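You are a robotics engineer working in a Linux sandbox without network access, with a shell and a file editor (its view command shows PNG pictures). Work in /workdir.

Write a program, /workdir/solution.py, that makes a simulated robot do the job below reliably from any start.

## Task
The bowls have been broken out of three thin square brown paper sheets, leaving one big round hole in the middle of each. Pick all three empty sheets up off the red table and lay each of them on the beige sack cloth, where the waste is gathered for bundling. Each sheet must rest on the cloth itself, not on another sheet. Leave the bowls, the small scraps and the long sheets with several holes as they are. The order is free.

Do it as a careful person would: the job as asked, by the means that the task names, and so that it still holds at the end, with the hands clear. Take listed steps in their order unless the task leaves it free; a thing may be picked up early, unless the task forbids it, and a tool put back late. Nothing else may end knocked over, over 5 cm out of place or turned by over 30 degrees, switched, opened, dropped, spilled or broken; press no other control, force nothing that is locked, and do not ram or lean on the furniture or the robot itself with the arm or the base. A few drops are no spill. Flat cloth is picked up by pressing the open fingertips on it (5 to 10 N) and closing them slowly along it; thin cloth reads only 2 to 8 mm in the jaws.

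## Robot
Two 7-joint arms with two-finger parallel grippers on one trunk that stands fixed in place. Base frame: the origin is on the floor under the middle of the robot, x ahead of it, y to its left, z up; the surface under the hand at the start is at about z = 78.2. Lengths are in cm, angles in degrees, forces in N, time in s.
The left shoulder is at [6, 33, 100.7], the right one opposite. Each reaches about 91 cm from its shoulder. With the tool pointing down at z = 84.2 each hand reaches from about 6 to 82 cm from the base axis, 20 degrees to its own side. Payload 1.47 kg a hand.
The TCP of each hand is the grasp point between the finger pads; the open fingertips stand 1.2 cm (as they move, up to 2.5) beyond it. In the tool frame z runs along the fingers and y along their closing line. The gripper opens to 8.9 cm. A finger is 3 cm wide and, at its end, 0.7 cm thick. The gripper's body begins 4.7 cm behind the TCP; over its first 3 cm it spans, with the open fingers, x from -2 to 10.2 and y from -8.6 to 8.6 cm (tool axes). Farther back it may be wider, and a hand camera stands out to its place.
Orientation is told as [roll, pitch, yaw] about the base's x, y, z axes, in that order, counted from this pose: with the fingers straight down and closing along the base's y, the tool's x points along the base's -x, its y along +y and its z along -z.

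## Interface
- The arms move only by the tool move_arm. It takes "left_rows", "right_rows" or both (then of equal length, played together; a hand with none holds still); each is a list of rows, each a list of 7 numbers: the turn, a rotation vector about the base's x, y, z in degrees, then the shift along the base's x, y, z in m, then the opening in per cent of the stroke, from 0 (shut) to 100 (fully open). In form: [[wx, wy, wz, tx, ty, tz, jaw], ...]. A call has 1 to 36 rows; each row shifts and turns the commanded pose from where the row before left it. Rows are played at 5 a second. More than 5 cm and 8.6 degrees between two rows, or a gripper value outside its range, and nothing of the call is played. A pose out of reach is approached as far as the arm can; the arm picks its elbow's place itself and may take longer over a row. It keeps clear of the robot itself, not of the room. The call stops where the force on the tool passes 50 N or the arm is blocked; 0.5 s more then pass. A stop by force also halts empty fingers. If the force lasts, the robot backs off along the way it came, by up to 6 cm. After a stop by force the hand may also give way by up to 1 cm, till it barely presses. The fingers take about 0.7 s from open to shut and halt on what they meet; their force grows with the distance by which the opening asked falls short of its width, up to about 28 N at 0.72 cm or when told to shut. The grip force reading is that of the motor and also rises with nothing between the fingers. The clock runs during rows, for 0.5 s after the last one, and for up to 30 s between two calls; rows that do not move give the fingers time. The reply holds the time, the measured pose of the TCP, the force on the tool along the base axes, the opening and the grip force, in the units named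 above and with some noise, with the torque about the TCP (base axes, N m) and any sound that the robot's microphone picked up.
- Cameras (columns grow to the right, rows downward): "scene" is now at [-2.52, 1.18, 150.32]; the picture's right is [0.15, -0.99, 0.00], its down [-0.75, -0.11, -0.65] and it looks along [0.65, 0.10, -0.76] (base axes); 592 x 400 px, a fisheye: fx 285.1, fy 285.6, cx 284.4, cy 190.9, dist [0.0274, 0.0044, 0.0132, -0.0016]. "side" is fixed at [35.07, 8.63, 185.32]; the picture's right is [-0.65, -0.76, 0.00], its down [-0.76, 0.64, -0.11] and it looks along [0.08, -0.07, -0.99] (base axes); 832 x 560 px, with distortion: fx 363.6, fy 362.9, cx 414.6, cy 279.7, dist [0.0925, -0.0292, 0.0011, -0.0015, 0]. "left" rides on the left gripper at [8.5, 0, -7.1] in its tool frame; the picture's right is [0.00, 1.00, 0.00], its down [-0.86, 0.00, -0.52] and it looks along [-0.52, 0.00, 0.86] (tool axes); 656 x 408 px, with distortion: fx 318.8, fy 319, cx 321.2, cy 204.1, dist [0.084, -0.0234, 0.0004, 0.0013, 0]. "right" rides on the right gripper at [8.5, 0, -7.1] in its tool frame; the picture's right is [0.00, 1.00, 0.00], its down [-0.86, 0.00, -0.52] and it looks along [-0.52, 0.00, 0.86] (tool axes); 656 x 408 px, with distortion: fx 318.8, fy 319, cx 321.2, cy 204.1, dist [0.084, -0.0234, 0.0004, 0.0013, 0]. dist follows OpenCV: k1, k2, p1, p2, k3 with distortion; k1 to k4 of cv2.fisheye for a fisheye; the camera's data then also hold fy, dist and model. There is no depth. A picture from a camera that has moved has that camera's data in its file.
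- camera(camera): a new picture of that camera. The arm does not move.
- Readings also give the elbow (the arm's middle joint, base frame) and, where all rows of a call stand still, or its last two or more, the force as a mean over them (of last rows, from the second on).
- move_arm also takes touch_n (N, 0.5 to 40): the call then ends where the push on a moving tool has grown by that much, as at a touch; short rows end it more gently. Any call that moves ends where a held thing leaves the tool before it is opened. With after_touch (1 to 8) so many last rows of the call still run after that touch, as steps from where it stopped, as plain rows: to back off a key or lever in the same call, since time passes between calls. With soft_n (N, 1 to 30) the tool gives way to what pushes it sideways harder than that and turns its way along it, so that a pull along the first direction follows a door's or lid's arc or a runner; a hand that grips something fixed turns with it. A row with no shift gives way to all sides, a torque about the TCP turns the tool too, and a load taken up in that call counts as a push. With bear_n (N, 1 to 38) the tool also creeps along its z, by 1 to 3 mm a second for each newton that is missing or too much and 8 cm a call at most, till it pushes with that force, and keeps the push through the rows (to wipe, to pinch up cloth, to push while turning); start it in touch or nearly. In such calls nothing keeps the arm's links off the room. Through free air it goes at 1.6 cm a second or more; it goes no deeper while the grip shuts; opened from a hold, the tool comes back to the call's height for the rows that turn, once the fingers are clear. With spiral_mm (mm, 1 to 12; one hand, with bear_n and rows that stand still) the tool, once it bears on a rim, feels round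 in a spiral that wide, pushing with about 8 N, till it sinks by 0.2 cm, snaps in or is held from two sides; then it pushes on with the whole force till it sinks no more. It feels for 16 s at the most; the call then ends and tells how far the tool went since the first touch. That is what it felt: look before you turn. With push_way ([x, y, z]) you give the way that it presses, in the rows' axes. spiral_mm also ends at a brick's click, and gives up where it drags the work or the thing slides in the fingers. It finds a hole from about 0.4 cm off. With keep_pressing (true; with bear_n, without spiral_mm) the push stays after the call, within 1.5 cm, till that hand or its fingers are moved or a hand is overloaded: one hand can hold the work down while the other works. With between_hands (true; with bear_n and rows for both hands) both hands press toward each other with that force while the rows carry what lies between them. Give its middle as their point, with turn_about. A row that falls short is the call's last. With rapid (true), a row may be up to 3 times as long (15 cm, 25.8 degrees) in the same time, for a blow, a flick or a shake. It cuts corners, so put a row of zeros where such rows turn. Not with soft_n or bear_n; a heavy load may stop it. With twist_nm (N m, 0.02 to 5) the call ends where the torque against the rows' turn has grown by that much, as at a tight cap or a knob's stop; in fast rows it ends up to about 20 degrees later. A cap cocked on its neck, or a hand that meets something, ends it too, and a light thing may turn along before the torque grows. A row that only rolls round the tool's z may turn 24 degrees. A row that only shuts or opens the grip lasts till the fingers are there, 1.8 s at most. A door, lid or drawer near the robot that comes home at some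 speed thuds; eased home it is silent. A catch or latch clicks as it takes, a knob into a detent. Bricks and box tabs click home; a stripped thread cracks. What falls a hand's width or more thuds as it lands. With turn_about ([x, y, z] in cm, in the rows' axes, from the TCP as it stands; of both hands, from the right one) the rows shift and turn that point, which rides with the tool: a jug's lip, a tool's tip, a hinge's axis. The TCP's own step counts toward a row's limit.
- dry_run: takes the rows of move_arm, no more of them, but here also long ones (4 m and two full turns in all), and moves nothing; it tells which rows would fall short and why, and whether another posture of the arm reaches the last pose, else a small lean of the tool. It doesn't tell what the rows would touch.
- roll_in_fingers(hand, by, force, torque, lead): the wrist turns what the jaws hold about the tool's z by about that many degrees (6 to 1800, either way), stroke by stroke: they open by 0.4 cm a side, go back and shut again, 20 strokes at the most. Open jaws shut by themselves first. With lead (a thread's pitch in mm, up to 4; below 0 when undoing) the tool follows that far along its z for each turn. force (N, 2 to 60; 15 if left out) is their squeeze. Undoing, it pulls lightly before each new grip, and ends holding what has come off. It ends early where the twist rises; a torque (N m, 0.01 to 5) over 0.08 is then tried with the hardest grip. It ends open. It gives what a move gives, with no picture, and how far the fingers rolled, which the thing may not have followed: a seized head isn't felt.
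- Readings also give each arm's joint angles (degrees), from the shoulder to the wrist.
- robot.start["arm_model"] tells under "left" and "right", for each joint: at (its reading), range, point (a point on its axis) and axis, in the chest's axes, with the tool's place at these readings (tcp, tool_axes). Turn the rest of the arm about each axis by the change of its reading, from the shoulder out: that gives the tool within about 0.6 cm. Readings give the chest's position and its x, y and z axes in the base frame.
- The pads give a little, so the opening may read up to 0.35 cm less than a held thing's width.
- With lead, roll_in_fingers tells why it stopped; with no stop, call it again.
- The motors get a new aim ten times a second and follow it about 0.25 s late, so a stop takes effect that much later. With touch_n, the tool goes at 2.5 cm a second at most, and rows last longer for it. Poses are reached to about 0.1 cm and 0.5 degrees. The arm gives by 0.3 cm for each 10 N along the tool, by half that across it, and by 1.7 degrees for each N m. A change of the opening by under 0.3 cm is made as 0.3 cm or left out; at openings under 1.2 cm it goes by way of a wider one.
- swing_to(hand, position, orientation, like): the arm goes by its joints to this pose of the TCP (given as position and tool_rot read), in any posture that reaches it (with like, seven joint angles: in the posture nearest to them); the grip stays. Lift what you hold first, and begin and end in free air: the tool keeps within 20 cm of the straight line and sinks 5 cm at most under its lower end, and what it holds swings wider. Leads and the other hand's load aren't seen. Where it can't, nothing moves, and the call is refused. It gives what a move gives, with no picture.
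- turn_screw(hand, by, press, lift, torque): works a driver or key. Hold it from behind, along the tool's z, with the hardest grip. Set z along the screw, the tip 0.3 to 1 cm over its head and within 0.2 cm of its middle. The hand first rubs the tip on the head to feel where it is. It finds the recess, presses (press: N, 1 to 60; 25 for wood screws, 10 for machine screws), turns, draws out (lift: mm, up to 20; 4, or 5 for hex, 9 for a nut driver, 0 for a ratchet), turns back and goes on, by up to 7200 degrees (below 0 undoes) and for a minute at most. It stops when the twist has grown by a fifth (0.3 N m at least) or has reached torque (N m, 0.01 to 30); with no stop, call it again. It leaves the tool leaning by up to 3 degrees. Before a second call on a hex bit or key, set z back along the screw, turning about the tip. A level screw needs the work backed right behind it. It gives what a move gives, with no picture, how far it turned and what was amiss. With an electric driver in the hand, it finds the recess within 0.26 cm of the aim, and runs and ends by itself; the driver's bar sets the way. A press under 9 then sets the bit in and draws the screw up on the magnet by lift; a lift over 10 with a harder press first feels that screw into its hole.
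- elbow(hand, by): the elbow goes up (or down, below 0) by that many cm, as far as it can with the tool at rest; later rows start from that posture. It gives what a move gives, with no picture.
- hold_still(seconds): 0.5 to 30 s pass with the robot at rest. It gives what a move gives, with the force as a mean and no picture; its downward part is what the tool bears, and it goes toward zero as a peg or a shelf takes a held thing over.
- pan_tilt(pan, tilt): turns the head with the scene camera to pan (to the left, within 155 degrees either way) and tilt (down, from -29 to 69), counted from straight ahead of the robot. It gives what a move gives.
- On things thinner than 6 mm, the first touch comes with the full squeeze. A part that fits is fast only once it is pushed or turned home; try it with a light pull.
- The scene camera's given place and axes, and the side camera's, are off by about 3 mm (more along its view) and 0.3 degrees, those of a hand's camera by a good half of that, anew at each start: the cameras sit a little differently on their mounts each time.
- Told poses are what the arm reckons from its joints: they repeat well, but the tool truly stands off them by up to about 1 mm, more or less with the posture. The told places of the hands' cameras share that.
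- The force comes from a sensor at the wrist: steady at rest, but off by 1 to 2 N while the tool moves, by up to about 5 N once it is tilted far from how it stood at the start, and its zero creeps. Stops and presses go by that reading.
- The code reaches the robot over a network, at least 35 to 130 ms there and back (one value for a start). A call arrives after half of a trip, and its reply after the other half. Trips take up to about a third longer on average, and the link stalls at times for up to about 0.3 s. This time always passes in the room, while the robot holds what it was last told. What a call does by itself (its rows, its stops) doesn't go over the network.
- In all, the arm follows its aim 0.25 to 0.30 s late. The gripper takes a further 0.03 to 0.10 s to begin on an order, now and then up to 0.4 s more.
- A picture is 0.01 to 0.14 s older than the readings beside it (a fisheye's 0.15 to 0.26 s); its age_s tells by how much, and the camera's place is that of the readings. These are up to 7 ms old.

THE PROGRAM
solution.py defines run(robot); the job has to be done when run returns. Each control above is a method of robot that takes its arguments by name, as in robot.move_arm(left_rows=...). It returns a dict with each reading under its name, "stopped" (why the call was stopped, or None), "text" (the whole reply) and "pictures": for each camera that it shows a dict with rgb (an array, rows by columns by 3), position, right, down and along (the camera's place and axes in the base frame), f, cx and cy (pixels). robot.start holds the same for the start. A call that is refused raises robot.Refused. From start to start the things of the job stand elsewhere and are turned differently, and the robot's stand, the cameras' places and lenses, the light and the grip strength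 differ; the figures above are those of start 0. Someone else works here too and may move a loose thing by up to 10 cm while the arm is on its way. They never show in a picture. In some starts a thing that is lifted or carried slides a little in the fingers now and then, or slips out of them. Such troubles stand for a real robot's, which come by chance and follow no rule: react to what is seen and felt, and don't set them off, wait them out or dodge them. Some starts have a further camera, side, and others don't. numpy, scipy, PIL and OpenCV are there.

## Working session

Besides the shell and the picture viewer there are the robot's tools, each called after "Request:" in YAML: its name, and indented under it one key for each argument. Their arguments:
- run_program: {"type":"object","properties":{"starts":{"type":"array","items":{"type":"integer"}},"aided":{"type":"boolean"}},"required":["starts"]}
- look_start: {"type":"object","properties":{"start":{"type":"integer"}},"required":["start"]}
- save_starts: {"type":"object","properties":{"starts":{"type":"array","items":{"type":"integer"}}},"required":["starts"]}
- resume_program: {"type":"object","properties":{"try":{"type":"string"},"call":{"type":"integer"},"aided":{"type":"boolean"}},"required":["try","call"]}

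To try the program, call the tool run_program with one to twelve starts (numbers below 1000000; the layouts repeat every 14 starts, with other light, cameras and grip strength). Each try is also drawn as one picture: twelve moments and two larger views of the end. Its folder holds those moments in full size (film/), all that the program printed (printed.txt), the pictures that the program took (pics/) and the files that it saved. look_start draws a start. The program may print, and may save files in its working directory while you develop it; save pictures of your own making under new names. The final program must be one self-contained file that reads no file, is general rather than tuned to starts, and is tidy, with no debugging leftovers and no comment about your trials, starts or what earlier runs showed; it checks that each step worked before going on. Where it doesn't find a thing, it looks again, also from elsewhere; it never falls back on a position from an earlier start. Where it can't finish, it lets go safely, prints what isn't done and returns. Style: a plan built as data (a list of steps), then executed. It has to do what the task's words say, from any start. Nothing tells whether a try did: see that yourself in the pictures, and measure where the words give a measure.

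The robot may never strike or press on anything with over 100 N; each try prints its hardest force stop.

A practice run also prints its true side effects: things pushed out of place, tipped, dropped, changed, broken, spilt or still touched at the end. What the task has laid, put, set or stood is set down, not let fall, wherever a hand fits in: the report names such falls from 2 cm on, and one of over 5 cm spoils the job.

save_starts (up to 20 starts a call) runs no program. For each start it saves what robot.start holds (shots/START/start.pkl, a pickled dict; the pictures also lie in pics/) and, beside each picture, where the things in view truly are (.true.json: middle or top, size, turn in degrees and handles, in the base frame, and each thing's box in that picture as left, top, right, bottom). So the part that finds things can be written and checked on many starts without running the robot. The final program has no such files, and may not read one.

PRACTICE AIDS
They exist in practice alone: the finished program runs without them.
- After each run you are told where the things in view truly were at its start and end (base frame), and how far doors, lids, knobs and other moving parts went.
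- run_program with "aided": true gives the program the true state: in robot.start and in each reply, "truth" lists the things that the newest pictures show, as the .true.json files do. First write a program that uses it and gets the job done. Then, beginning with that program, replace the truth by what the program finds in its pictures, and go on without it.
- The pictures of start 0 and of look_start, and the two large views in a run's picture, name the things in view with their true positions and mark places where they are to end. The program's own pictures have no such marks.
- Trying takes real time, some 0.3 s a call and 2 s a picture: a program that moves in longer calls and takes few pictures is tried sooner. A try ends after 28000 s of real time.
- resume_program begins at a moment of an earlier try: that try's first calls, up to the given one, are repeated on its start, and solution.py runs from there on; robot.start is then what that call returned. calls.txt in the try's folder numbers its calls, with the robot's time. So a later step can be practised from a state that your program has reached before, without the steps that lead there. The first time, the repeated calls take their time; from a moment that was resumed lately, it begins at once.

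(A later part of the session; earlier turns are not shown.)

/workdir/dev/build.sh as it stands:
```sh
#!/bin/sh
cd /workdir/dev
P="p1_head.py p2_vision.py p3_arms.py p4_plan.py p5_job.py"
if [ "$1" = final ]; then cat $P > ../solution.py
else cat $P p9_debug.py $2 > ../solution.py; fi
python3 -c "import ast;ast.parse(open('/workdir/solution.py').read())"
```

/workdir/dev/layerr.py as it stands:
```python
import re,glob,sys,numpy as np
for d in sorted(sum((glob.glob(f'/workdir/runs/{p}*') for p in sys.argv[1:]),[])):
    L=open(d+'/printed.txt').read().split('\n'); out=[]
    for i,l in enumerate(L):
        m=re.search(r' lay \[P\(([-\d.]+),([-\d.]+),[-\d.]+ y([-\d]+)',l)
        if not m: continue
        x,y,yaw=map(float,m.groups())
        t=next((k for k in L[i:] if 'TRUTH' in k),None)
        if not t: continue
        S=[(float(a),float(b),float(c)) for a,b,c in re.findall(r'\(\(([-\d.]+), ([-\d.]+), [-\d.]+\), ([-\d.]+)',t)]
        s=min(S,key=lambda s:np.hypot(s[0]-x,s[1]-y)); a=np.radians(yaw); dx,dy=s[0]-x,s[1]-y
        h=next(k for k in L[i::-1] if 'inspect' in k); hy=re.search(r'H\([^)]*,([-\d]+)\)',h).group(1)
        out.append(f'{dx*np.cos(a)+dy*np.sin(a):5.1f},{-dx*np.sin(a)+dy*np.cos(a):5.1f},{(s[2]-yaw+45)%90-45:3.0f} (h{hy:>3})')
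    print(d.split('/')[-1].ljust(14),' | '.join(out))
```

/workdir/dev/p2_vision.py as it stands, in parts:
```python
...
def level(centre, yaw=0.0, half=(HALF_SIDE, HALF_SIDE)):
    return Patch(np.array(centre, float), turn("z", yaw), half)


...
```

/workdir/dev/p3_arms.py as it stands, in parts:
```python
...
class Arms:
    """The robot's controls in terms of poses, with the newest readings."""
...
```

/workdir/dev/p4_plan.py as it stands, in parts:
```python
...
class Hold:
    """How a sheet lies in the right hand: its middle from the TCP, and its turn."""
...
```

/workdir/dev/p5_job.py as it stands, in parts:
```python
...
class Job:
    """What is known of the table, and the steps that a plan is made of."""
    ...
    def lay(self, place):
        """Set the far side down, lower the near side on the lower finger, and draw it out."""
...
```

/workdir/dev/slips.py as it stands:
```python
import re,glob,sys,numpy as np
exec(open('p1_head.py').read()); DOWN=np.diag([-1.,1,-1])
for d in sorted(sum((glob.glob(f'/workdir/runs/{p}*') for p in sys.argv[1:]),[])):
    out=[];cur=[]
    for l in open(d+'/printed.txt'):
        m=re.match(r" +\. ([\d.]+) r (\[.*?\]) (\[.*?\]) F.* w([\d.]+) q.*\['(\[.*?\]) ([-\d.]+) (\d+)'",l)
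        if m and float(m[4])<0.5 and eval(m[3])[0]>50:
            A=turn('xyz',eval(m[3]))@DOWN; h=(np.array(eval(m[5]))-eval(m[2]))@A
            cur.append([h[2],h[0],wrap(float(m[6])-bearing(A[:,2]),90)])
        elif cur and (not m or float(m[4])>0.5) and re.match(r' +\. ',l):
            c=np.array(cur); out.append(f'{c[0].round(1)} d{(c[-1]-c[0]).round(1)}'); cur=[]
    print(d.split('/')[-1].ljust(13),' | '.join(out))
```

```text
                                                                                                                                                                                                                                                                                                                                                                                                                                                                                                                                                                                                                                                                                                                                                                                                                                                                                                                                                                                                                                                                                                                                                                                                                                                                                                                                                                                                                                                                                                                                                                                                                                                                                                                                                                                                                                                                                                                                                                                                                                     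                                                                                                                                                                                                                                                           
Looking again: the left hand did not get there: out of reach
Looking again: the left hand did not get there: out of reach
Looking again: the left hand did not get there: out of reach
Looking again: the left hand did not get there: out of reach
Not done: only 2 of 3 sheets lie on the cloth.

start 22: the program ran to its end; ended at 261 s after 149 calls; force stops 0; side effects: none; picture: runs/021_start22/film.png
truly, at the start (base frame, cm): pressed paper sheet middle [33.6, 22.9, 78.5], turned -158.0 degrees; sack cloth middle [75.7, -25.9, 79.0], its own corners [[64.3, 5.0, 78.3], [49.2, -39.8, 78.5], [86.3, -57.5, 79.4], [102.5, -9.9, 78.8]], 94% lying open; pressed paper sheet middle [37.2, -1.9, 78.4], turned 74.0 degrees; pressed paper sheet middle [36.2, -37.8, 78.5], turned 14.0 degrees; paper offcut middle [56.3, 21.8, 78.7], turned -89.0 degrees; paper offcut middle [59.6, 19.4, 78.5], turned -86.0 degrees; paper offcut middle [60.1, 23.7, 78.7], turned -90.0 degrees; paper offcut middle [55.2, 27.3, 78.5], turned -90.0 degrees; long paper trimming middle [58.6, 26.0, 79.2], its own corners [[51.8, 31.6, 79.0], [55.0, 27.0, 79.6], [66.0, 21.0, 78.5], [52.9, 32.5, 78.9]], 100% lying open; paper offcut middle [58.4, 27.4, 78.9], turned -89.0 degrees; paper offcut middle [57.4, 28.0, 78.7], turned -90.0 degrees; paper offcut middle [57.0, 31.6, 80.9], turned -99.0 degrees; paper offcut middle [65.4, 26.3, 80.6], turned -90.0 degrees
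truly, at the end (base frame, cm): pressed paper sheet middle [81.3, -41.5, 80.1], turned 160.0 degrees; sack cloth middle [75.6, -25.9, 78.9], its own corners [[64.4, 5.1, 78.3], [48.9, -40.2, 78.4], [86.2, -57.5, 79.0], [102.6, -9.9, 78.8]], 95% lying open; pressed paper sheet middle [58.4, -34.6, 80.5], turned 71.0 degrees; pressed paper sheet middle [69.7, -11.0, 80.8], turned -20.0 degrees; kitchen scale tare button middle [29.4, 68.5, 80.1], slid to -0.0 (shut 0.0, open 0.2); kitchen scale middle [38.0, 74.0, 79.1], turned -90.0 degrees
truly, parts that move: kitchen scale tare button slides from 0 (shut) to 2 (open) mm: -0 at the start, -0 to -0 on the way, -0 at the end
                                                                                                                                                                                                                                                                                                                                                                                                                                                                                                                                                                                                                                                                                                                                                                                                                                                                                                                                                                                                                                                                                                                                                                                                                                                                                                                                                                                                                                                                                                                                                                                                                                                                                                                                                                               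                                                                                                                                                                                                                                                                                                                                                                                                                                                                                                                                                                                                                                                                                                                                
Looking again: the sheet has moved
All three sheets lie on the cloth, side by side.

start 23: the program ran to its end; ended at 233 s after 117 calls; force stops 0; side effects: none; picture: runs/021_start23/film.png
truly, at the start (base frame, cm): pressed paper sheet middle [39.5, 17.0, 78.5], turned 91.0 degrees; sack cloth middle [80.7, -30.9, 79.0], its own corners [[69.3, 0.0, 78.3], [54.2, -44.8, 78.5], [91.3, -62.5, 79.4], [107.5, -14.9, 78.8]], 94% lying open; pressed paper sheet middle [39.5, -6.9, 78.4], turned -90.0 degrees; pressed paper sheet middle [36.6, -33.6, 78.5], turned 94.0 degrees; paper offcut middle [61.3, 16.8, 78.7], turned -89.0 degrees; paper offcut middle [60.2, 22.3, 78.5], turned -90.0 degrees; paper offcut middle [64.6, 14.4, 78.5], turned -86.0 degrees; long paper trimming middle [63.6, 21.0, 79.2], its own corners [[56.8, 26.6, 79.0], [60.0, 22.0, 79.6], [71.0, 16.0, 78.5], [57.9, 27.5, 78.9]], 100% lying open; paper offcut middle [65.1, 18.7, 78.7], turned -90.0 degrees; paper offcut middle [62.4, 23.0, 78.7], turned -90.0 degrees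; paper offcut middle [63.4, 22.4, 78.9], turned -89.0 degrees; paper offcut middle [62.0, 26.6, 80.9], turned -99.0 degrees; paper offcut middle [61.6, 27.9, 78.4], turned -90.0 degrees; paper offcut middle [70.4, 21.3, 80.6], turned -90.0 degrees
truly, at the end (base frame, cm): pressed paper sheet middle [85.8, -47.2, 80.1], turned 71.0 degrees; sack cloth middle [80.6, -30.9, 78.9], its own corners [[69.5, 0.1, 78.3], [53.8, -45.3, 78.5], [91.2, -62.5, 79.1], [107.6, -14.9, 78.8]], 95% lying open; pressed paper sheet middle [64.3, -39.5, 80.6], turned -107.0 degrees; pressed paper sheet middle [74.3, -16.2, 80.6], turned 70.0 degrees; kitchen scale tare button middle [34.4, 63.5, 80.1], slid to -0.0 (shut 0.0, open 0.2); kitchen scale middle [43.0, 69.0, 79.1], turned -90.0 degrees
truly, parts that move: kitchen scale tare button slides from 0 (shut) to 2 (open) mm: -0 at the start, -0 to -0 on the way, -0 at the end
                                                                                                                                                                                                                                                                                                                                                                                                                                                                                                                                                                                                                                                                                                                                                                                                                                                                                                                                                                                                                                                                                                                                                                                                                                                                                                                                                                                                                                                                                                                     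                                                                                                                                                                                                                                                                                                                                                                                                                                                                                                                                                                                                                                                                                                                                                                                                                                                                                                                                                                                                                             
All three sheets lie on the cloth, side by side.
```

```bash
cd /workdir/dev; python3 layerr.py 021; python3 slips.py 021 | sed -E 's/\[[^]]*\] d/d/g'; grep -h 'survey' ../runs/021_*/printed.txt | grep 'waiting \[\]' | sed -E 's/.*gaps/gaps/; s/dry.*//'; grep -B3 'Looking' ../runs/021_start21/printed.txt | cut -c1-250 | head -5;  grep 'survey' ../runs/021_start21/printed.txt | sed -n 4p | cut -c1-300
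```

```text
021_start14      0.1, -0.4,  1 (h -2) |   0.3, -0.4,  2 (h-10) |   0.5, -0.5,  2 (h -1)
021_start15      0.6, -0.4,  3 (h  6) |   0.2, -0.6,  2 (h -8) |   0.3, -0.4,  2 (h  3)
021_start16      0.2, -0.2,  1 (h -0) |  -0.3, -0.3,  4 (h -1) |  -0.2,  0.0,  3 (h -4)
021_start17     -0.8, -1.4,  5 (h  3) |   0.2, -0.0,  5 (h 24) |  -0.7, -0.8,  1 (h  9)
021_start18     -0.0, -1.1,  1 (h -0) |  -0.8, -1.3,  2 (h -8) |  -0.4, -1.1,  3 (h -2)
021_start19     -0.4,  0.4,  2 (h-21) |  -0.1,  0.7,  2 (h 19) |  -0.4,  0.5,  3 (h -0)
021_start20     -0.2, -0.5,  3 (h  0) |  -0.7, -0.5,  3 (h -9) |  -1.0, -0.8,  3 (h -2)
021_start21      1.3, -1.1, -4 (h-26) |  -0.3, -0.1,  5 (h -2) |  -1.3, -0.4,  3 (h -9)
021_start22     -0.3,  0.1,  0 (h  6) |  -2.8, -1.5,  2 (h-17) |  -0.4, -0.3,  2 (h-14)
021_start23      0.1, -0.5,  1 (h  1) |  -0.8, -0.5,  2 (h -4) |  -0.6, -0.4,  2 (h -1)
021_start14   d[ 0.   0.  -0.2] | d[ 0.1  0.1 -0.6] | d[ 0.  -0.1 -0.3]
021_start15   d[0.  0.1 1.4] | d[-0.   0.  -0.4] | d[-0.1  0.  -0.1]
021_start16   d[ 0.  -0.   0.1] | d[-0.   0.   0.4] | d[-0.1  0.1 -0.6]
021_start17   d[ 0.  -0.1 -0.4] | d[ 0.1 -0.   0.4] | d[-0.6  0.   1.1]
021_start18   d[-0.   0.1  0.7] | d[ 0.  -0.   0.4] | d[ 0.  -0.1  0.3]
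021_start19   d[ 0.   0.  -0.5] | d[ 0.  -0.1 -0.1] | d[-0.   0.   0.4]
021_start20   d[0.1 0.2 0. ] | d[0.  0.  0.2] | d[-0.  -0.  -0.1]
021_start21   d[-0.5 -0.8 -7.1] | d[-0.3  0.1  1.4] | d[-0.6  0.2 -0.9]
021_start22   d[ 0.  -0.1 -0. ] | d[ 0.1  0.  -0.1] | d[ 0.  -0.  -0.2]
021_start23   d[ 0.1  0.  -0.3] | d[ 0.   0.  -0.4] | d[-0.   0.1 -0.7]
gaps [6.7, 3.1, 7.4] margins [0.6, -0.4, -0.3] 
gaps [7.4, 3.5, 8.0] margins [0.5, 0.6, -0.2] 
gaps [8.8, 7.4, 4.4] margins [0.0, -0.5, -0.8] 
gaps [6.6, 2.2, 10.0] margins [-1.1, 0.4, 1.7] 
gaps [9.0, 7.7, 4.8] margins [-0.5, -0.9, -1.1] 
gaps [8.4, 9.7, 2.9] margins [-0.3, -0.8, 0.8] 
gaps [8.5, 8.7, 3.7] margins [-0.7, -1.4, 0.5] 
gaps [8.1, 5.9, 7.2] margins [-1.5, -0.1, -0.3] 
gaps [7.2, 8.5, 4.5] margins [-0.3, -1.6, -0.5] 
      REFUSED swing_to was refused: it found no way there; nothing moved
      . 303.7 l [59.88, -0.83, 99.32] [-0.2, -0.2, 0.4] F[0.0, -0.4, 0.3] w8.89 q[175, -61, -95, 61, -62, 100, -122]  
      . 304.6 l [59.88, -0.81, 99.32] [-0.2, -0.2, 0.4] F[0.3, -0.4, 0.2] w8.89 q[175, -61, -95, 61, -62, 100, -122]  
Looking again: the left hand did not get there: out of reach
--
 295.2 survey [] ->  laid [P(66.3,-39.7,80.0 y-16 t0) P(87.4,-48.3,80.0 y-24 t0)] waiting [P(73.1,-16.1,80.0 y-18 t0)] cloth P(80.8,-31.3,78.7 y-22 t0 h20.1,25.3) edge [-0.0, 29.55] gaps [4.1] margins [0.1, -1.5] dry=3
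```

```bash
cd /workdir; grep -B3 -A7 -m1 ' take' runs/021_start21/printed.txt | grep -v TRUTH | sed -E 's/q\[[^]]*\]//' | cut -c1-150; grep -A7 'inspect' runs/021_start22/printed.txt | sed -n 10,17p | sed -E 's/q\[[^]]*\]//' | cut -c1-150;  grep -B1 -A5 ' take' runs/021_start17/printed.txt | tail -7 | grep -v TRUTH| sed -E 's/q\[[^]]*\]//' | cut -c1-150
```

```text
      . 52.3 r [24.5, 15.41, 83.79] [76.4, 6.5, -90.8] F[1.3, -0.3, 1.7] w1.29   ['[34.2, 15.4, 80.9] -25.0 16']
      . 53.4 r [24.48, 15.4, 83.79] [76.4, 6.5, -90.8] F[1.3, -0.2, 1.6] w0.19   ['[34.4, 15.3, 81.6] -25.0 15']
      . 54.5 r [26.54, 15.49, 86.82] [76.4, 6.5, -90.8] F[1.2, -0.1, 1.8] w0.19   ['[36.4, 15.4, 84.6] -25.0 15']
  54.5 take [] ->  H(9.2,0.0,-26) az 1 w 0.19 dry=1
      . 56.6 r [35.47, 1.77, 86.85] [76.4, 6.5, -90.7] F[1.3, -0.1, 1.7] w0.19   ['[45.4, 1.7, 84.6] -25.0 15']
  56.6 inspect [] ->  H(10.5,0.1,-26)P(45.7,2.0,84.4 y-25 t15) dry=1
      . 64.0 r [76.84, -47.82, 88.64] [71.9, 8.3, -85.9] F[1.2, 0.1, 1.4] w0.19   ['[86.2, -47.7, 85.7] -26.0 20']
      . 65.7 r [76.71, -48.05, 85.47] [72.0, 8.8, -86.0] F[0.8, 0.1, 1.2] w0.19   ['[86.0, -48.0, 82.6] -26.0 20']
      . 66.8 r [76.71, -48.03, 85.44] [72.0, 8.8, -86.0] F[0.7, 0.0, 1.3] w1.29   ['[86.0, -47.9, 82.1] -26.0 19']
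      . 69.4 r [76.86, -47.67, 83.43] [54.8, 3.8, -84.5] F[0.5, 0.5, 0.6] w2.55   ['[87.4, -48.2, 80.2] -24.0 7']
 111.3 inspect [] ->  H(10.1,0.1,-17)P(41.2,2.0,84.3 y-17 t15) dry=2
      . 115.5 r [51.98, -33.78, 88.78] [70.7, 5.5, -94.8] F[-0.6, 0.2, -0.7] w0.17   ['[60.8, -34.2, 85.8] 70.0 20']
      . 117.2 r [51.95, -33.61, 85.52] [70.8, 5.5, -95.3] F[-0.6, -0.1, -0.6] w0.17   ['[60.8, -34.1, 82.5] 69.0 20']
      . 118.3 r [51.95, -33.6, 85.51] [70.8, 5.5, -95.3] F[-0.6, 0.0, -0.7] w1.29   ['[60.6, -34.2, 82.5] 69.0 17']
      . 119.5 r [51.95, -33.49, 85.21] [66.4, 4.9, -95.3] F[-1.2, -0.1, -0.7] w1.88   ['[60.6, -34.2, 82.2] 69.0 15']
      . 121.9 r [46.91, -33.3, 84.05] [54.0, 2.4, -93.6] F[-0.6, 0.5, -0.3] w2.55   ['[58.4, -34.6, 80.5] 71.0 7']
      . 123.2 r [44.1, -32.98, 96.07] [54.6, 2.8, -94.2] F[-0.6, 0.0, -0.7] w2.55   ['[58.4, -34.6, 80.5] 71.0 7']
 123.2 lay [P(61.6,-34.2,78.7 y-21 t0)] ->   dry=2
      . 235.6 r [27.51, 8.26, 86.82] [75.2, -2.3, -59.6] F[0.1, 0.4, 0.2] w0.13   ['[35.1, 12.4, 84.7] -52.0 15']
 235.6 take [] ->  H(8.3,0.0,9) az 30 w 0.13 dry=3
      . 237.6 r [36.57, 2.11, 86.88] [75.2, -2.2, -90.0] F[-0.3, 0.5, 0.0] w0.06   ['[44.5, 1.8, 84.9] -81.0 15']
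 237.6 inspect [] ->  H(8.9,0.5,9)P(45.2,2.6,84.6 y8 t15) dry=3
      . 241.4 r [57.35, -29.95, 88.48] [69.9, -3.1, -117.8] F[0.2, 0.3, 0.2] w0.06   ['[64.0, -33.9, 85.8] -109.0 21']
      . 243.0 r [57.29, -29.79, 85.29] [70.3, -2.9, -118.4] F[0.0, 0.2, 0.6] w0.06   ['[64.0, -33.8, 82.7] -110.0 20']
```

```bash
cd /workdir; grep -n '11[1-9]\.[0-9] s\|12[0-3]\.[0-9] s' runs/021_start22/calls.txt | tr '\n' ';'; grep ' 119.5 r' runs/021_start22/printed.txt; cd dev; cat > e11.py <<'EOF'


def run(robot):
    job = Job(robot); job.table = 78.24; job.hold = Hold(10.1, 0.1, -17.0); job.arms.opening['right'] = 0.0
    inner = robot.move_arm
    call = Arms.call
    def c(self, control, **a):
        r = call(self, control, **a)
        if control == 'move_arm':
            print(len(a['right_rows']), [l for l in r['text'].split('\n') if not l.startswith(('left_', 'right_', 'clock', 'chest', 'head', 'truth', '-', ' '))][:4])
        return r
    Arms.call = c
    job.lay(place=level([61.6,-34.2,78.7],-21))
EOF
./build.sh debug e11.py
```

```text
64:64 111.3 s move_arm;65:65 111.3 s camera;66:66 115.5 s move_arm;67:67 117.2 s move_arm;68:68 118.3 s move_arm;69:69 119.5 s move_arm;70:70 121.9 s move_arm;71:71 123.2 s move_arm;      . 119.5 r [51.95, -33.49, 85.21] [66.4, 4.9, -95.3] F[-1.2, -0.1, -0.7] w1.88 q[38, 0, -37, 156, -175, 42, 93]  ['[60.6, -34.2, 82.2] 69.0 15']
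```

```bash
cd /workdir/dev && ls && cat build.sh && cat p1_head.py p2_vision.py
```

```text
base.py
build.sh
cam.py
chk.py
dbgfit.py
e1.py
e10.py
e11.py
e2.py
e3.py
e4.py
e5.py
e6.py
e7.py
e8.py
e9.py
kin.py
layerr.py
m.py
mont.py
p1_head.py
p2_vision.py
p3_arms.py
p4_old.py
p4_plan.py
p5_job.py
p9_debug.py
scene_a.png
scene_b.png
shape.py
side0.png
slips.py
sm.sh
stats.py
t.png
tv.py
v.png
#!/bin/sh
cd /workdir/dev
P="p1_head.py p2_vision.py p3_arms.py p4_plan.py p5_job.py"
if [ "$1" = final ]; then cat $P > ../solution.py
else cat $P p9_debug.py $2 > ../solution.py; fi
python3 -c "import ast;ast.parse(open('/workdir/solution.py').read())"
"""Lay the three holed paper sheets side by side on the sack cloth.

A sheet is too thin to pinch off the table, so it is slid by its hole part way over the
table's front edge, taken there by its faces, carried low, and laid down far edge first.
Lengths are in cm, angles in degrees, places in the robot's base frame.
"""
from dataclasses import dataclass

import cv2
import numpy as np
from scipy import ndimage
from scipy.optimize import least_squares
from scipy.spatial.transform import Rotation

UP = np.array([0.0, 0.0, 1.0])

SHEET_COUNT = 3
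HALF_SIDE = 8.8
HOLE_RADIUS = 6.7
SHEET_RISE = 0.25           # a sheet's middle plane over the table
CLOTH_RISE = 0.5            # the cloth's hem over the table
LAID_RISE = 1.8             # a sheet's middle plane on the wavy cloth
TABLE_GUESS = 78.2          # replaced by the height felt at the first touch

BROWN = 0.065               # yellowness, over the table's, from which a pixel is paper
RED = 0.06                  # redness from which a pixel is table


class Failed(Exception):
    """A step did not do what it should."""


def turn(axis, degrees):
    return Rotation.from_euler(axis, degrees, degrees=True).as_matrix()


def heading(degrees):
    return turn("z", degrees)[:, 0]


def bearing(way):
    return float(np.degrees(np.arctan2(way[1], way[0])))


def wrap(degrees, period):
    return (degrees + period / 2) % period - period / 2


def on_level(point, z):
    return np.array([point[0], point[1], z], float)


def apart(a, b):
    return float(np.hypot(a[0] - b[0], a[1] - b[1]))


# ---------------------------------------------------------------------------- seeing

@dataclass
class Patch:
    """A flat rectangle: its middle, its axes (columns, the last one normal), its half sides."""
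    centre: np.ndarray
    axes: np.ndarray
    half: tuple = (HALF_SIDE, HALF_SIDE)

    @property
    def yaw(self):
        return bearing(self.axes[:, 0])

    def world(self, local):
        return self.centre + np.asarray(local, float) @ self.axes[:, :2].T

    def local(self, points):
        return (np.asarray(points, float) - self.centre) @ self.axes[:, :2]

    def corners(self):
        return self.world(np.array([[1, 1], [-1, 1], [-1, -1], [1, -1]]) * self.half)

    def grid(self, cell):
        """Points all over the patch; the first index runs along its first axis."""
        a, b = (np.arange(-h, h + cell / 2, cell) for h in self.half)
        return self.world(np.stack(np.meshgrid(a, b, indexing="ij"), axis=-1))

    def depth(self, points):
        """How far inside the outline points lie (below 0: outside)."""
        return (np.array(self.half) - np.abs(self.local(points))).min(-1)

    def margin(self, other):
        """How far the other patch stays inside this one (below 0: it sticks out)."""
        return float(self.depth(other.corners()).min())

    def gap(self, other):
        """The clear width between two patches, seen from above (below 0: they overlap)."""
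        ways = np.array([heading(p.yaw + k) for p in (self, other) for k in (0, 90)]).T
        a, b = self.corners() @ ways, other.corners() @ ways
        return float(np.maximum(a.min(0) - b.max(0), b.min(0) - a.max(0)).max())


def level(centre, yaw=0.0, half=(HALF_SIDE, HALF_SIDE)):
    return Patch(np.array(centre, float), turn("z", yaw), half)


class View:
    """One picture, with its colours split into the measures that tell the things apart."""

    def __init__(self, picture):
        self.picture = picture
        self.position = np.array(picture["position"], float)
        self.axes = np.array([picture[k] for k in ("right", "down", "along")], float).T
        r, g, b = cv2.split(cv2.GaussianBlur(picture["rgb"].astype(np.float32), (0, 0), 0.7))
        self.light = r + g + b
        self.red = (r - g) / (self.light + 100)
        self.yellow = (g - b) / (self.light + 100)
        table = (self.red > RED) & (self.red > 2 * self.yellow)
        if table.sum() > 500:
            self.yellow -= np.median(self.yellow[table])

    def pixels(self, points):
        """Columns and rows of base-frame points; far outside where the lens cannot see them."""
        p = self.picture
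        x, y, z = np.moveaxis((points - self.position) @ self.axes, -1, 0)
        k = list(p.get("dist", [])) + [0.0] * 5
        off = np.arctan2(np.hypot(x, y), z)
        if p.get("model") == "fisheye":
            seen = off < 1.1
            bent = off * np.polyval([k[3], k[2], k[1], k[0], 1.0], off ** 2)
            u, v = (w * bent / np.maximum(np.hypot(x, y), 1e-9) for w in (x, y))
        else:
            seen = off < 0.95
            a, b = (np.where(seen, w / np.maximum(z, 1e-9), 0.0) for w in (x, y))
            r2 = a * a + b * b
            gain = np.polyval([k[4], k[1], k[0], 1.0], r2)
            u = a * gain + 2 * k[2] * a * b + k[3] * (r2 + 2 * a * a)
            v = b * gain + 2 * k[3] * a * b + k[2] * (r2 + 2 * b * b)
        return (np.where(seen, p["f"] * u + p["cx"], -99.0),
                np.where(seen, p.get("fy", p["f"]) * v + p["cy"], -99.0))

    def sample(self, points, *layers):
        """The layers' values at base-frame points, NaN outside the picture."""
        columns, rows = self.pixels(points)
        values = [ndimage.map_coordinates(layer, [rows, columns], order=1, cval=np.nan)
                  for layer in layers]
        return values if len(values) > 1 else values[0]


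def sheet_template(yaw, cell):
    """Weights that sum to 1 over a brown square with a clear hole and clear surroundings."""
    span = np.arange(-16, 16 + cell / 2, cell)
    local = np.stack(np.meshgrid(span, span, indexing="ij"), axis=-1) @ turn("z", yaw)[:2, :2]
    radius, box = np.linalg.norm(local, axis=-1), np.abs(local).max(-1)
    paper = (radius > HOLE_RADIUS + 0.2) & (box < HALF_SIDE - 0.2)
    hole = radius < HOLE_RADIUS - 1.0
    around = (box > HALF_SIDE + 1.0) & (box < HALF_SIDE + 2.4)
    weights = paper / paper.sum() - 0.7 * hole / hole.sum() - 0.5 * around / around.sum()
    return weights.astype(np.float32)


def find_sheets(view, area, least=0.4):
    """The sheets that lie in the plane of a patch, best match first."""
    cell, yaws = 0.5, np.arange(-45, 45, 5.0)
    points = area.grid(cell)
    brown = (view.sample(points, view.yellow) > BROWN).astype(np.float32)
    scores = np.array([cv2.filter2D(brown, -1, sheet_template(yaw, cell),
                                    borderType=cv2.BORDER_CONSTANT) for yaw in yaws])
    sheets = []
    while scores.max() > least:
        k, i, j = np.unravel_index(scores.argmax(), scores.shape)
        sheets.append(Patch(points[i, j], area.axes @ turn("z", yaws[k])))
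        scores[:, np.linalg.norm(points - points[i, j], axis=-1) < 7.0] = 0.0
    return sheets


def sheet_outline():
    """Points along a sheet's sides and hole, and the way off the paper at each."""
    along = np.linspace(-7.5, 7.5, 16)
    sides = [heading(a)[:2] for a in (0, 90, 180, 270)]
    spokes = [heading(a)[:2] for a in np.arange(0, 360, 6)]
    points = [HALF_SIDE * n + t * np.array([-n[1], n[0]]) for n in sides for t in along]
    points += [HOLE_RADIUS * n for n in spokes]
    return np.array(points), np.array([n for n in sides for _ in along] + [-n for n in spokes])


def trace_outline(view, sheet, reach):
    """Which outline points have a paper edge within reach, and where those edges are."""
    points, ways = sheet_outline()
    offsets = np.linspace(-reach, reach, 31)
    probes = sheet.world(points[:, None] + offsets[:, None] * ways[:, None])
    profile = view.sample(probes, view.yellow)
    inner, outer = profile[:, :3].mean(1), profile[:, -3:].mean(1)
    found = (inner > BROWN) & (inner - outer > 0.035) & np.isfinite(profile).all(1)
    share = np.clip((profile[found] - outer[found, None]) / (inner - outer)[found, None], 0, 1)
    shift = reach * (2 * share.mean(1) - 1)
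    return found, sheet.world(points[found] + shift[:, None] * ways[found])


def fit_sheet(view, sheet, least=0.3):
    """Shift and turn a sheet in its plane until its outline fits the picture, or None.

    Blur makes the paper look narrower at every edge, and an error in height scales it.
    """
    _, ways = sheet_outline()
    on_hole = np.arange(len(ways)) >= 64

    def changed(change):
        return Patch(sheet.world(change[:2]), sheet.axes @ turn("z", change[2]))

    def misses(change):
        blur, scale = change[3:]
        hits = changed(change).local(edges) * (1 + scale)
        return blur + np.where(on_hole[found], HOLE_RADIUS - np.linalg.norm(hits, axis=1),
                               (hits * ways[found]).sum(1) - HALF_SIDE)

    best = np.zeros(5)
    for reach in (1.5, 1.4, 1.2):
        found, edges = trace_outline(view, changed(best), reach)
        if found.mean() < least * 0.6:
            return None
        best = least_squares(misses, best, loss="cauchy", f_scale=0.25,
                             bounds=([-3, -3, -20, -0.4, -0.08], [3, 3, 20, 0.5, 0.08])).x
    return changed(best) if (np.abs(misses(best)) < 0.5).sum() >= least * len(ways) else None


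def measure_sheets(view, area):
    fits = [fit_sheet(view, sheet) for sheet in find_sheets(view, area)]
    return [sheet for sheet in fits if sheet]


def find_edge(view, z, y_from, y_to):
    """The table's front edge as the factors of x = a * y + b, or None."""
    cell = 0.1
    strip = Patch(np.array([32.0, (y_from + y_to) / 2, z]), np.eye(3), (20, (y_to - y_from) / 2))
    points = strip.grid(cell)[:, ::5]
    red, yellow = view.sample(points, view.red, view.yellow)
    table = ndimage.binary_opening((red > RED) & (yellow < 0.035), np.ones((12, 1)))
    rows, columns = table.argmax(0), np.arange(table.shape[1])
    before = np.maximum(rows - 8, 0)
    bare = (rows > 8) & (red[before, columns] < 0.7 * RED)
    x, y = points[rows[bare], columns[bare], :2].T
    if len(x) < 12:
        return None
    lines = [(a, b) for a in np.linspace(-0.15, 0.15, 31) for b in (x - a * y)[::2]]
    near = max((np.abs(x - a * y - b) < 0.35 for a, b in lines), key=np.sum)
    if near.sum() < max(12, 0.5 * len(x)) or np.ptp(y[near]) < 12:
        return None
    return np.polyfit(y[near], x[near], 1)


def fit_rectangle(points, votes, patch):
    """Turn a patch and move its sides, so that it holds the largest sum of votes."""
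    near = np.all(np.abs(patch.local(points)) < np.array(patch.half) + 7, axis=-1) & (votes != 0)
    points, votes = points[near], votes[near]
    fits = []
    for yaw in patch.yaw + np.arange(-8, 8.1, 0.5):
        frame = Patch(patch.centre, turn("z", yaw))
        local = frame.local(points)
        bounds = np.array([[-h, h] for h in patch.half])
        for axis in (0, 1, 0, 1):
            low, high = bounds[1 - axis]
            band = (local[:, 1 - axis] > low) & (local[:, 1 - axis] < high)
            order = np.argsort(local[band, axis])
            places, total = local[band, axis][order], np.cumsum(votes[band][order])
            start = np.where(places < 0, total, np.inf).argmin()
            end = np.where(places > 0, total, -np.inf).argmax()
            bounds[axis] = places[start], places[end]
        fits.append((total[end] - total[start],
                     Patch(frame.world(bounds.mean(1)), frame.axes, tuple(np.ptp(bounds, 1) / 2))))
    return max(fits, key=lambda fit: fit[0])[1]


def find_cloth(view, z, sheets, rough=None):
    """The largest beige rectangle in reach; its first axis points away from the robot."""
    cell = 0.5
    points = Patch(np.array([80.0, 0.0, z]), np.eye(3), (50, 80)).grid(cell)
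    red, yellow, light = view.sample(points, view.red, view.yellow, view.light)
    covered = np.zeros(red.shape, bool)
    for sheet in sheets:
        covered |= np.abs(sheet.local(points)).max(-1) < HALF_SIDE + 1.0
    table = (red > RED) & (yellow < 0.035)
    if not table.any():
        return None
    usual = np.median(light[table])
    beige = (red - yellow < 0.45 * np.median((red - yellow)[table])) & (light > 1.1 * usual)
    beige &= (yellow > -0.005) & (yellow < BROWN) & ~covered
    if rough is None:
        solid = ndimage.binary_opening(ndimage.binary_closing(beige | covered, iterations=2),
                                       iterations=6)
        labels, count = ndimage.label(solid)
        if not count:
            return None
        largest = 1 + np.argmax(ndimage.sum(beige, labels, range(1, count + 1)))
        spots = points[labels == largest][:, :2].astype(np.float32)
        middle, sides, angle = cv2.minAreaRect(spots)
        yaw = wrap(angle, 90)
        sides = sides[::-1] if round((angle - yaw) / 90) % 2 else sides
        rough = Patch(on_level(middle, z), turn("z", yaw), (sides[0] / 2, sides[1] / 2))
    hidden = covered | ~(light > 0.45 * usual)
    votes = np.where(hidden, 0.0, np.where(beige, 1.0, -1.0))
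    if min(rough.half) < HALF_SIDE:
        return None
    cloth = fit_rectangle(points, votes, fit_rectangle(points, votes, rough))
    inside = np.all(np.abs(cloth.local(points)) < cloth.half, axis=-1)
    if min(cloth.half) < 1.8 * HALF_SIDE or votes[inside].sum() < 0.6 * (~hidden)[inside].sum():
        return None
    return cloth
```

```bash
cd /workdir/dev && cat p3_arms.py p4_plan.py
```

```text
# ---------------------------------------------------------------------------- moving

STROKE = 8.87
TIP = 2.42                  # how far the fingertips stand beyond the TCP, shut or nearly so
DOWN = np.diag([-1.0, 1.0, -1.0])
UPRIGHT_POSTURE = [80.0, -30.0, -45.0, 115.0, -20.0, 85.0, -140.0]
LYING_POSTURE = [60.0, 15.0, 30.0, 140.0, -90.0, 70.0, 65.0]


@dataclass
class Pose:
    """Where a hand is to be: its TCP, its tool axes (columns) and its opening."""
    position: np.ndarray
    axes: np.ndarray
    opening: float

    def shifted(self, shift):
        return Pose(self.position + shift, self.axes, self.opening)


def upright(position, yaw=0.0, opening=STROKE):
    return Pose(np.array(position, float), turn("z", yaw) @ DOWN, opening)


def watching(position, target):
    """A pose in which the hand's camera sees the target clear of the fingers."""
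    way = target - position
    lean = np.degrees(np.arctan2(np.hypot(way[0], way[1]), -way[2])) - 23.0
    return Pose(position, turn("z", bearing(way)) @ turn("y", -lean) @ DOWN, STROKE)


def lying(pitch):
    """Tool axes with one finger over the other, pointing along x and down by pitch."""
    return turn("y", pitch - 90) @ turn("z", -90) @ DOWN


def rows_between(start, end, step, step_turn):
    spin = Rotation.from_matrix(end.axes @ start.axes.T).as_rotvec(degrees=True)
    shift = end.position - start.position
    count = int(max(np.linalg.norm(shift) / step, np.linalg.norm(spin) / step_turn)) + 1
    openings = np.linspace(start.opening, end.opening, count + 1)[1:]
    return [[float(v) for v in (*spin / count, *shift / count / 100, min(100, 100 * o / STROKE))]
            for o in openings]


class Arms:
    """The robot's controls in terms of poses, with the newest readings."""

    def __init__(self, robot):
        self.robot = robot
        self.reading = dict(robot.start)
        self.opening = {hand: self.width(hand) for hand in ("left", "right")}

    def call(self, control, **arguments):
        try:
            reply = getattr(self.robot, control)(**arguments)
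        except self.robot.Refused as refusal:
            raise Failed(f"{control} was refused: {refusal}") from refusal
        self.reading.update(reply)
        return reply

    def view(self, camera):
        return View(self.call("camera", camera=camera)["pictures"][camera])

    def width(self, hand):
        return self.reading[f"{hand}_gripper_width"]

    def pose(self, hand):
        return Pose(np.array(self.reading[f"{hand}_position"], float),
                    turn("xyz", self.reading[f"{hand}_tool_rot"]) @ DOWN, self.opening[hand])

    def rows(self, hand, path, step, step_turn):
        return [row for start, end in zip([self.pose(hand), *path], path)
                for row in rows_between(start, end, step, step_turn)]

    def play(self, hand, path, step=4.0, step_turn=7.0, **options):
        """Go along a path of poses; returns why the hand was stopped, or None."""
        rows = self.rows(hand, path, step, step_turn)
        for first in range(0, len(rows), 36):
            part = rows[first:first + 36]
            stopped = self.call("move_arm", **{f"{hand}_rows": part}, **options)["stopped"]
            self.opening[hand] = part[-1][-1] * STROKE / 100
            if stopped:
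                return stopped
        return None

    def is_at(self, hand, goal, within=0.6):
        now = self.pose(hand)
        off = Rotation.from_matrix(goal.axes @ now.axes.T).magnitude()
        return np.linalg.norm(goal.position - now.position) < within and np.degrees(off) < 3

    def move(self, hand, *path, **options):
        """Go along a path, and fail unless the hand gets to its end."""
        stopped = self.play(hand, path, **options)
        if not stopped and not self.is_at(hand, path[-1]):
            stopped = self.play(hand, path[-1:], **options)
        if stopped or not self.is_at(hand, path[-1]):
            raise Failed(f"the {hand} hand did not get there: {stopped or 'out of reach'}")

    def swing(self, hand, goal, posture):
        """Go through free air by the joints, ending near a posture far from their limits."""
        angles = Rotation.from_matrix(goal.axes @ DOWN).as_euler("xyz", degrees=True)
        self.call("swing_to", hand=hand, position=goal.position.tolist(),
                  orientation=angles.tolist(), like=posture)

    def set_jaws(self, hand, opening):
        self.opening[hand] = opening
        self.call("move_arm", **{f"{hand}_rows": [[0.0] * 6 + [100 * opening / STROKE]]})

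    def can_reach(self, hand, path):
        rows = self.rows(hand, path, 400.0, 360.0)
        return "every row is in reach" in self.call("dry_run", **{f"{hand}_rows": rows})["text"]

    def touch_down(self, hand, lowest, sure_below):
        """Sink until the hand touches; a stop above sure_below counts once it repeats."""
        for _ in range(5):
            before = self.pose(hand)
            goal = Pose(on_level(before.position, lowest), before.axes, before.opening)
            if not self.play(hand, [goal], step=0.3, touch_n=2.5):
                return False
            z = self.pose(hand).position[2]
            if z < sure_below or before.position[2] - z < 0.2:
                break
        return True




# ---------------------------------------------------------------------------- planning

HOLD_BACK = 3.3             # a sheet at the edge has its middle this far inside it
SPOTS = np.arange(2.0, 20.1, 2.0)       # where along the edge the right hand can take it
BEST_SPOT = 12.0
TOW_LAG = 5.3               # a towed sheet's middle trails the shut fingers by this
BITE = 3.0                  # how far the fingers reach over the sheet
ENTRY_PITCH, CARRY_PITCH, LAY_PITCH, LEAVE_PITCH = 30.0, 15.0, 20.0, 36.0
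ENTRY_OPENING = 4.0
WANTED_GAP, WANTED_MARGIN = 3.5, 0.7


@dataclass
class Hold:
    """How a sheet lies in the right hand: its middle from the TCP, and its turn."""
    ahead: float
    left: float
    yaw: float

    def sheet(self, tool):
        plane = tool.axes[:, [2, 0, 1]]
        return Patch(tool.position + plane @ [self.ahead, self.left, 0],
                     plane @ turn("z", self.yaw))

    def rim(self):
        """How far short of the sheet's middle the fingers' line meets its outline."""
        inward = [heading(self.yaw + k) for k in (-90, 0, 90)]
        return min((HALF_SIDE - self.left * n[1]) / n[0] for n in inward if n[0] > 0.01)

    def tool(self, flat, height, slope, pitch=None, opening=0.0):
        """The hand's pose for a sheet that would lie like the flat patch if let down.

        Its far side is at the given height, and it rises from there by slope. Open jaws may
        be steeper than that, by pitch; the near side then lies on the lower finger.
        """
        tilted = turn("z", flat.yaw) @ turn("y", slope)
        middle = on_level(flat.centre, height) + HALF_SIDE * (heading(flat.yaw) - tilted[:, 0])
        plane = tilted @ turn("z", -self.yaw)
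        contact = middle - plane @ [self.rim(), self.left, 0]
        axes = plane @ lying(0.0 if pitch is None else pitch - slope)
        return Pose(contact + axes @ [0, opening / 2, self.rim() - self.ahead], axes, opening)


def slack(pitch, slope):
    """The opening at which a sheet lies loosely between fingers that are steeper than it."""
    return BITE * np.sin(np.radians(pitch - slope)) + 1.25


def grips(sheet, edge):
    """The ways to take a sheet that hangs over the edge, best first: (sheet, hold)."""
    options = []
    for azimuth in np.arange(0.0, 46.0, 5.0):
        flat = level(sheet.centre, azimuth + wrap(sheet.yaw - azimuth, 90))
        frame = level(sheet.centre, azimuth)
        for left in np.arange(-4.0, 4.1, 1.0):
            hold = Hold(0.0, left, flat.yaw - azimuth)
            depth = hold.rim() - BITE
            hold.ahead = depth + TIP
            tips = frame.world([[-depth, -left - 1.5], [-depth, -left + 1.5]])
            to_table = (np.polyval(edge, tips[:, 1]) - tips[:, 0]).min()
            into_palm = -frame.local(flat.corners())[:, 0].min() - hold.ahead
            if to_table > 1.0 and into_palm < 3.5 and abs(hold.yaw) <= 35:
                cost = abs(left) + 0.15 * abs(hold.yaw) + 0.05 * abs(azimuth - 25)
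                options.append((cost, flat, hold))
    return [option[1:] for option in sorted(options, key=lambda option: option[0])]


def grip_path(sheet, hold):
    """The hand's poses over the overhang, before it, round it, and on the way up with it."""
    z = sheet.centre[2]
    entry = hold.tool(sheet, z - 0.85, 0.0, ENTRY_PITCH, ENTRY_OPENING)
    before = entry.shifted(-(4.8 + 0.04 * abs(hold.yaw)) * entry.axes[:, 2])
    lift = []
    for share in (0.0, 0.35, 0.7, 1.0):
        slope, pitch = share * CARRY_PITCH, ENTRY_PITCH + share * (CARRY_PITCH - ENTRY_PITCH)
        lift.append(hold.tool(sheet, z + 0.3, slope, pitch, slack(pitch, slope)))
    return [before.shifted(5 * UP), before, entry, *lift]


def crowding(sheet, route, obstacles):
    """How much nearer than it should, and than at first, a sheet passes things on a route."""
    stops = [sheet.centre, *route]
    places = [level(place, sheet.yaw) for a, b in zip(stops, stops[1:])
              for place in np.linspace(a, b, 12)]
    return sum(max(0.0, min(2.0, sheet.gap(thing)) - min(place.gap(thing) for place in places))
               for thing in obstacles)


def choose_slide(sheets, edge, obstacles):
    """The sheet with the shortest clear route to a spot on the edge, and that route."""
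    options = []
    for sheet in sheets:
        x, y, z = sheet.centre
        others = obstacles + [other for other in sheets if other is not sheet]
        for along in SPOTS:
            spot = np.array([np.polyval(edge, along) + HOLD_BACK, along, z])
            for bends in ([], [[spot[0] + 2, y, z]], [[max(x, spot[0] + 8), along, z]]):
                route = [*np.array(bends), spot]
                length = sum(map(apart, [sheet.centre, *route], route)) + 10 * len(bends)
                cost = length + 1.5 * abs(along - BEST_SPOT) + 40 * crowding(sheet, route, others)
                options.append((cost, sheet, route))
    return min(options, key=lambda option: option[0])[1:]


def lies_well(sheet, cloth, others):
    return cloth.margin(sheet) > -2.0 and all(sheet.gap(other) > 0.0 for other in others)


def choose_place(cloth, laid):
    """A free place in a quarter of the cloth, the far ones first so that the hand has room."""
    inset = np.array(cloth.half) - HALF_SIDE - WANTED_MARGIN
    inset = np.minimum(inset, HALF_SIDE + WANTED_GAP)
    nudges = [np.array([a, b]) for a in np.arange(-2, 6.1, 0.5) for b in np.arange(-3, 4.1, 0.5)]

    def room(place):
        gap = min((place.gap(sheet) for sheet in laid), default=np.inf)
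        return min(gap / WANTED_GAP, (cloth.margin(place) + 2) / (WANTED_MARGIN + 2), 1.0)

    options = []
    for rank, quarter in enumerate([(1, -1), (-1, -1), (-1, 1), (1, 1)]):
        for nudge in nudges:
            place = Patch(cloth.world((inset - nudge) * quarter), cloth.axes)
            score = min(room(place), 0.5) * 10 + room(place) - 0.6 * rank
            options.append((score - 0.01 * np.abs(nudge).sum(), place))
    place = max(options, key=lambda option: option[0])[1]
    return place if room(place) > 0.2 else None
```

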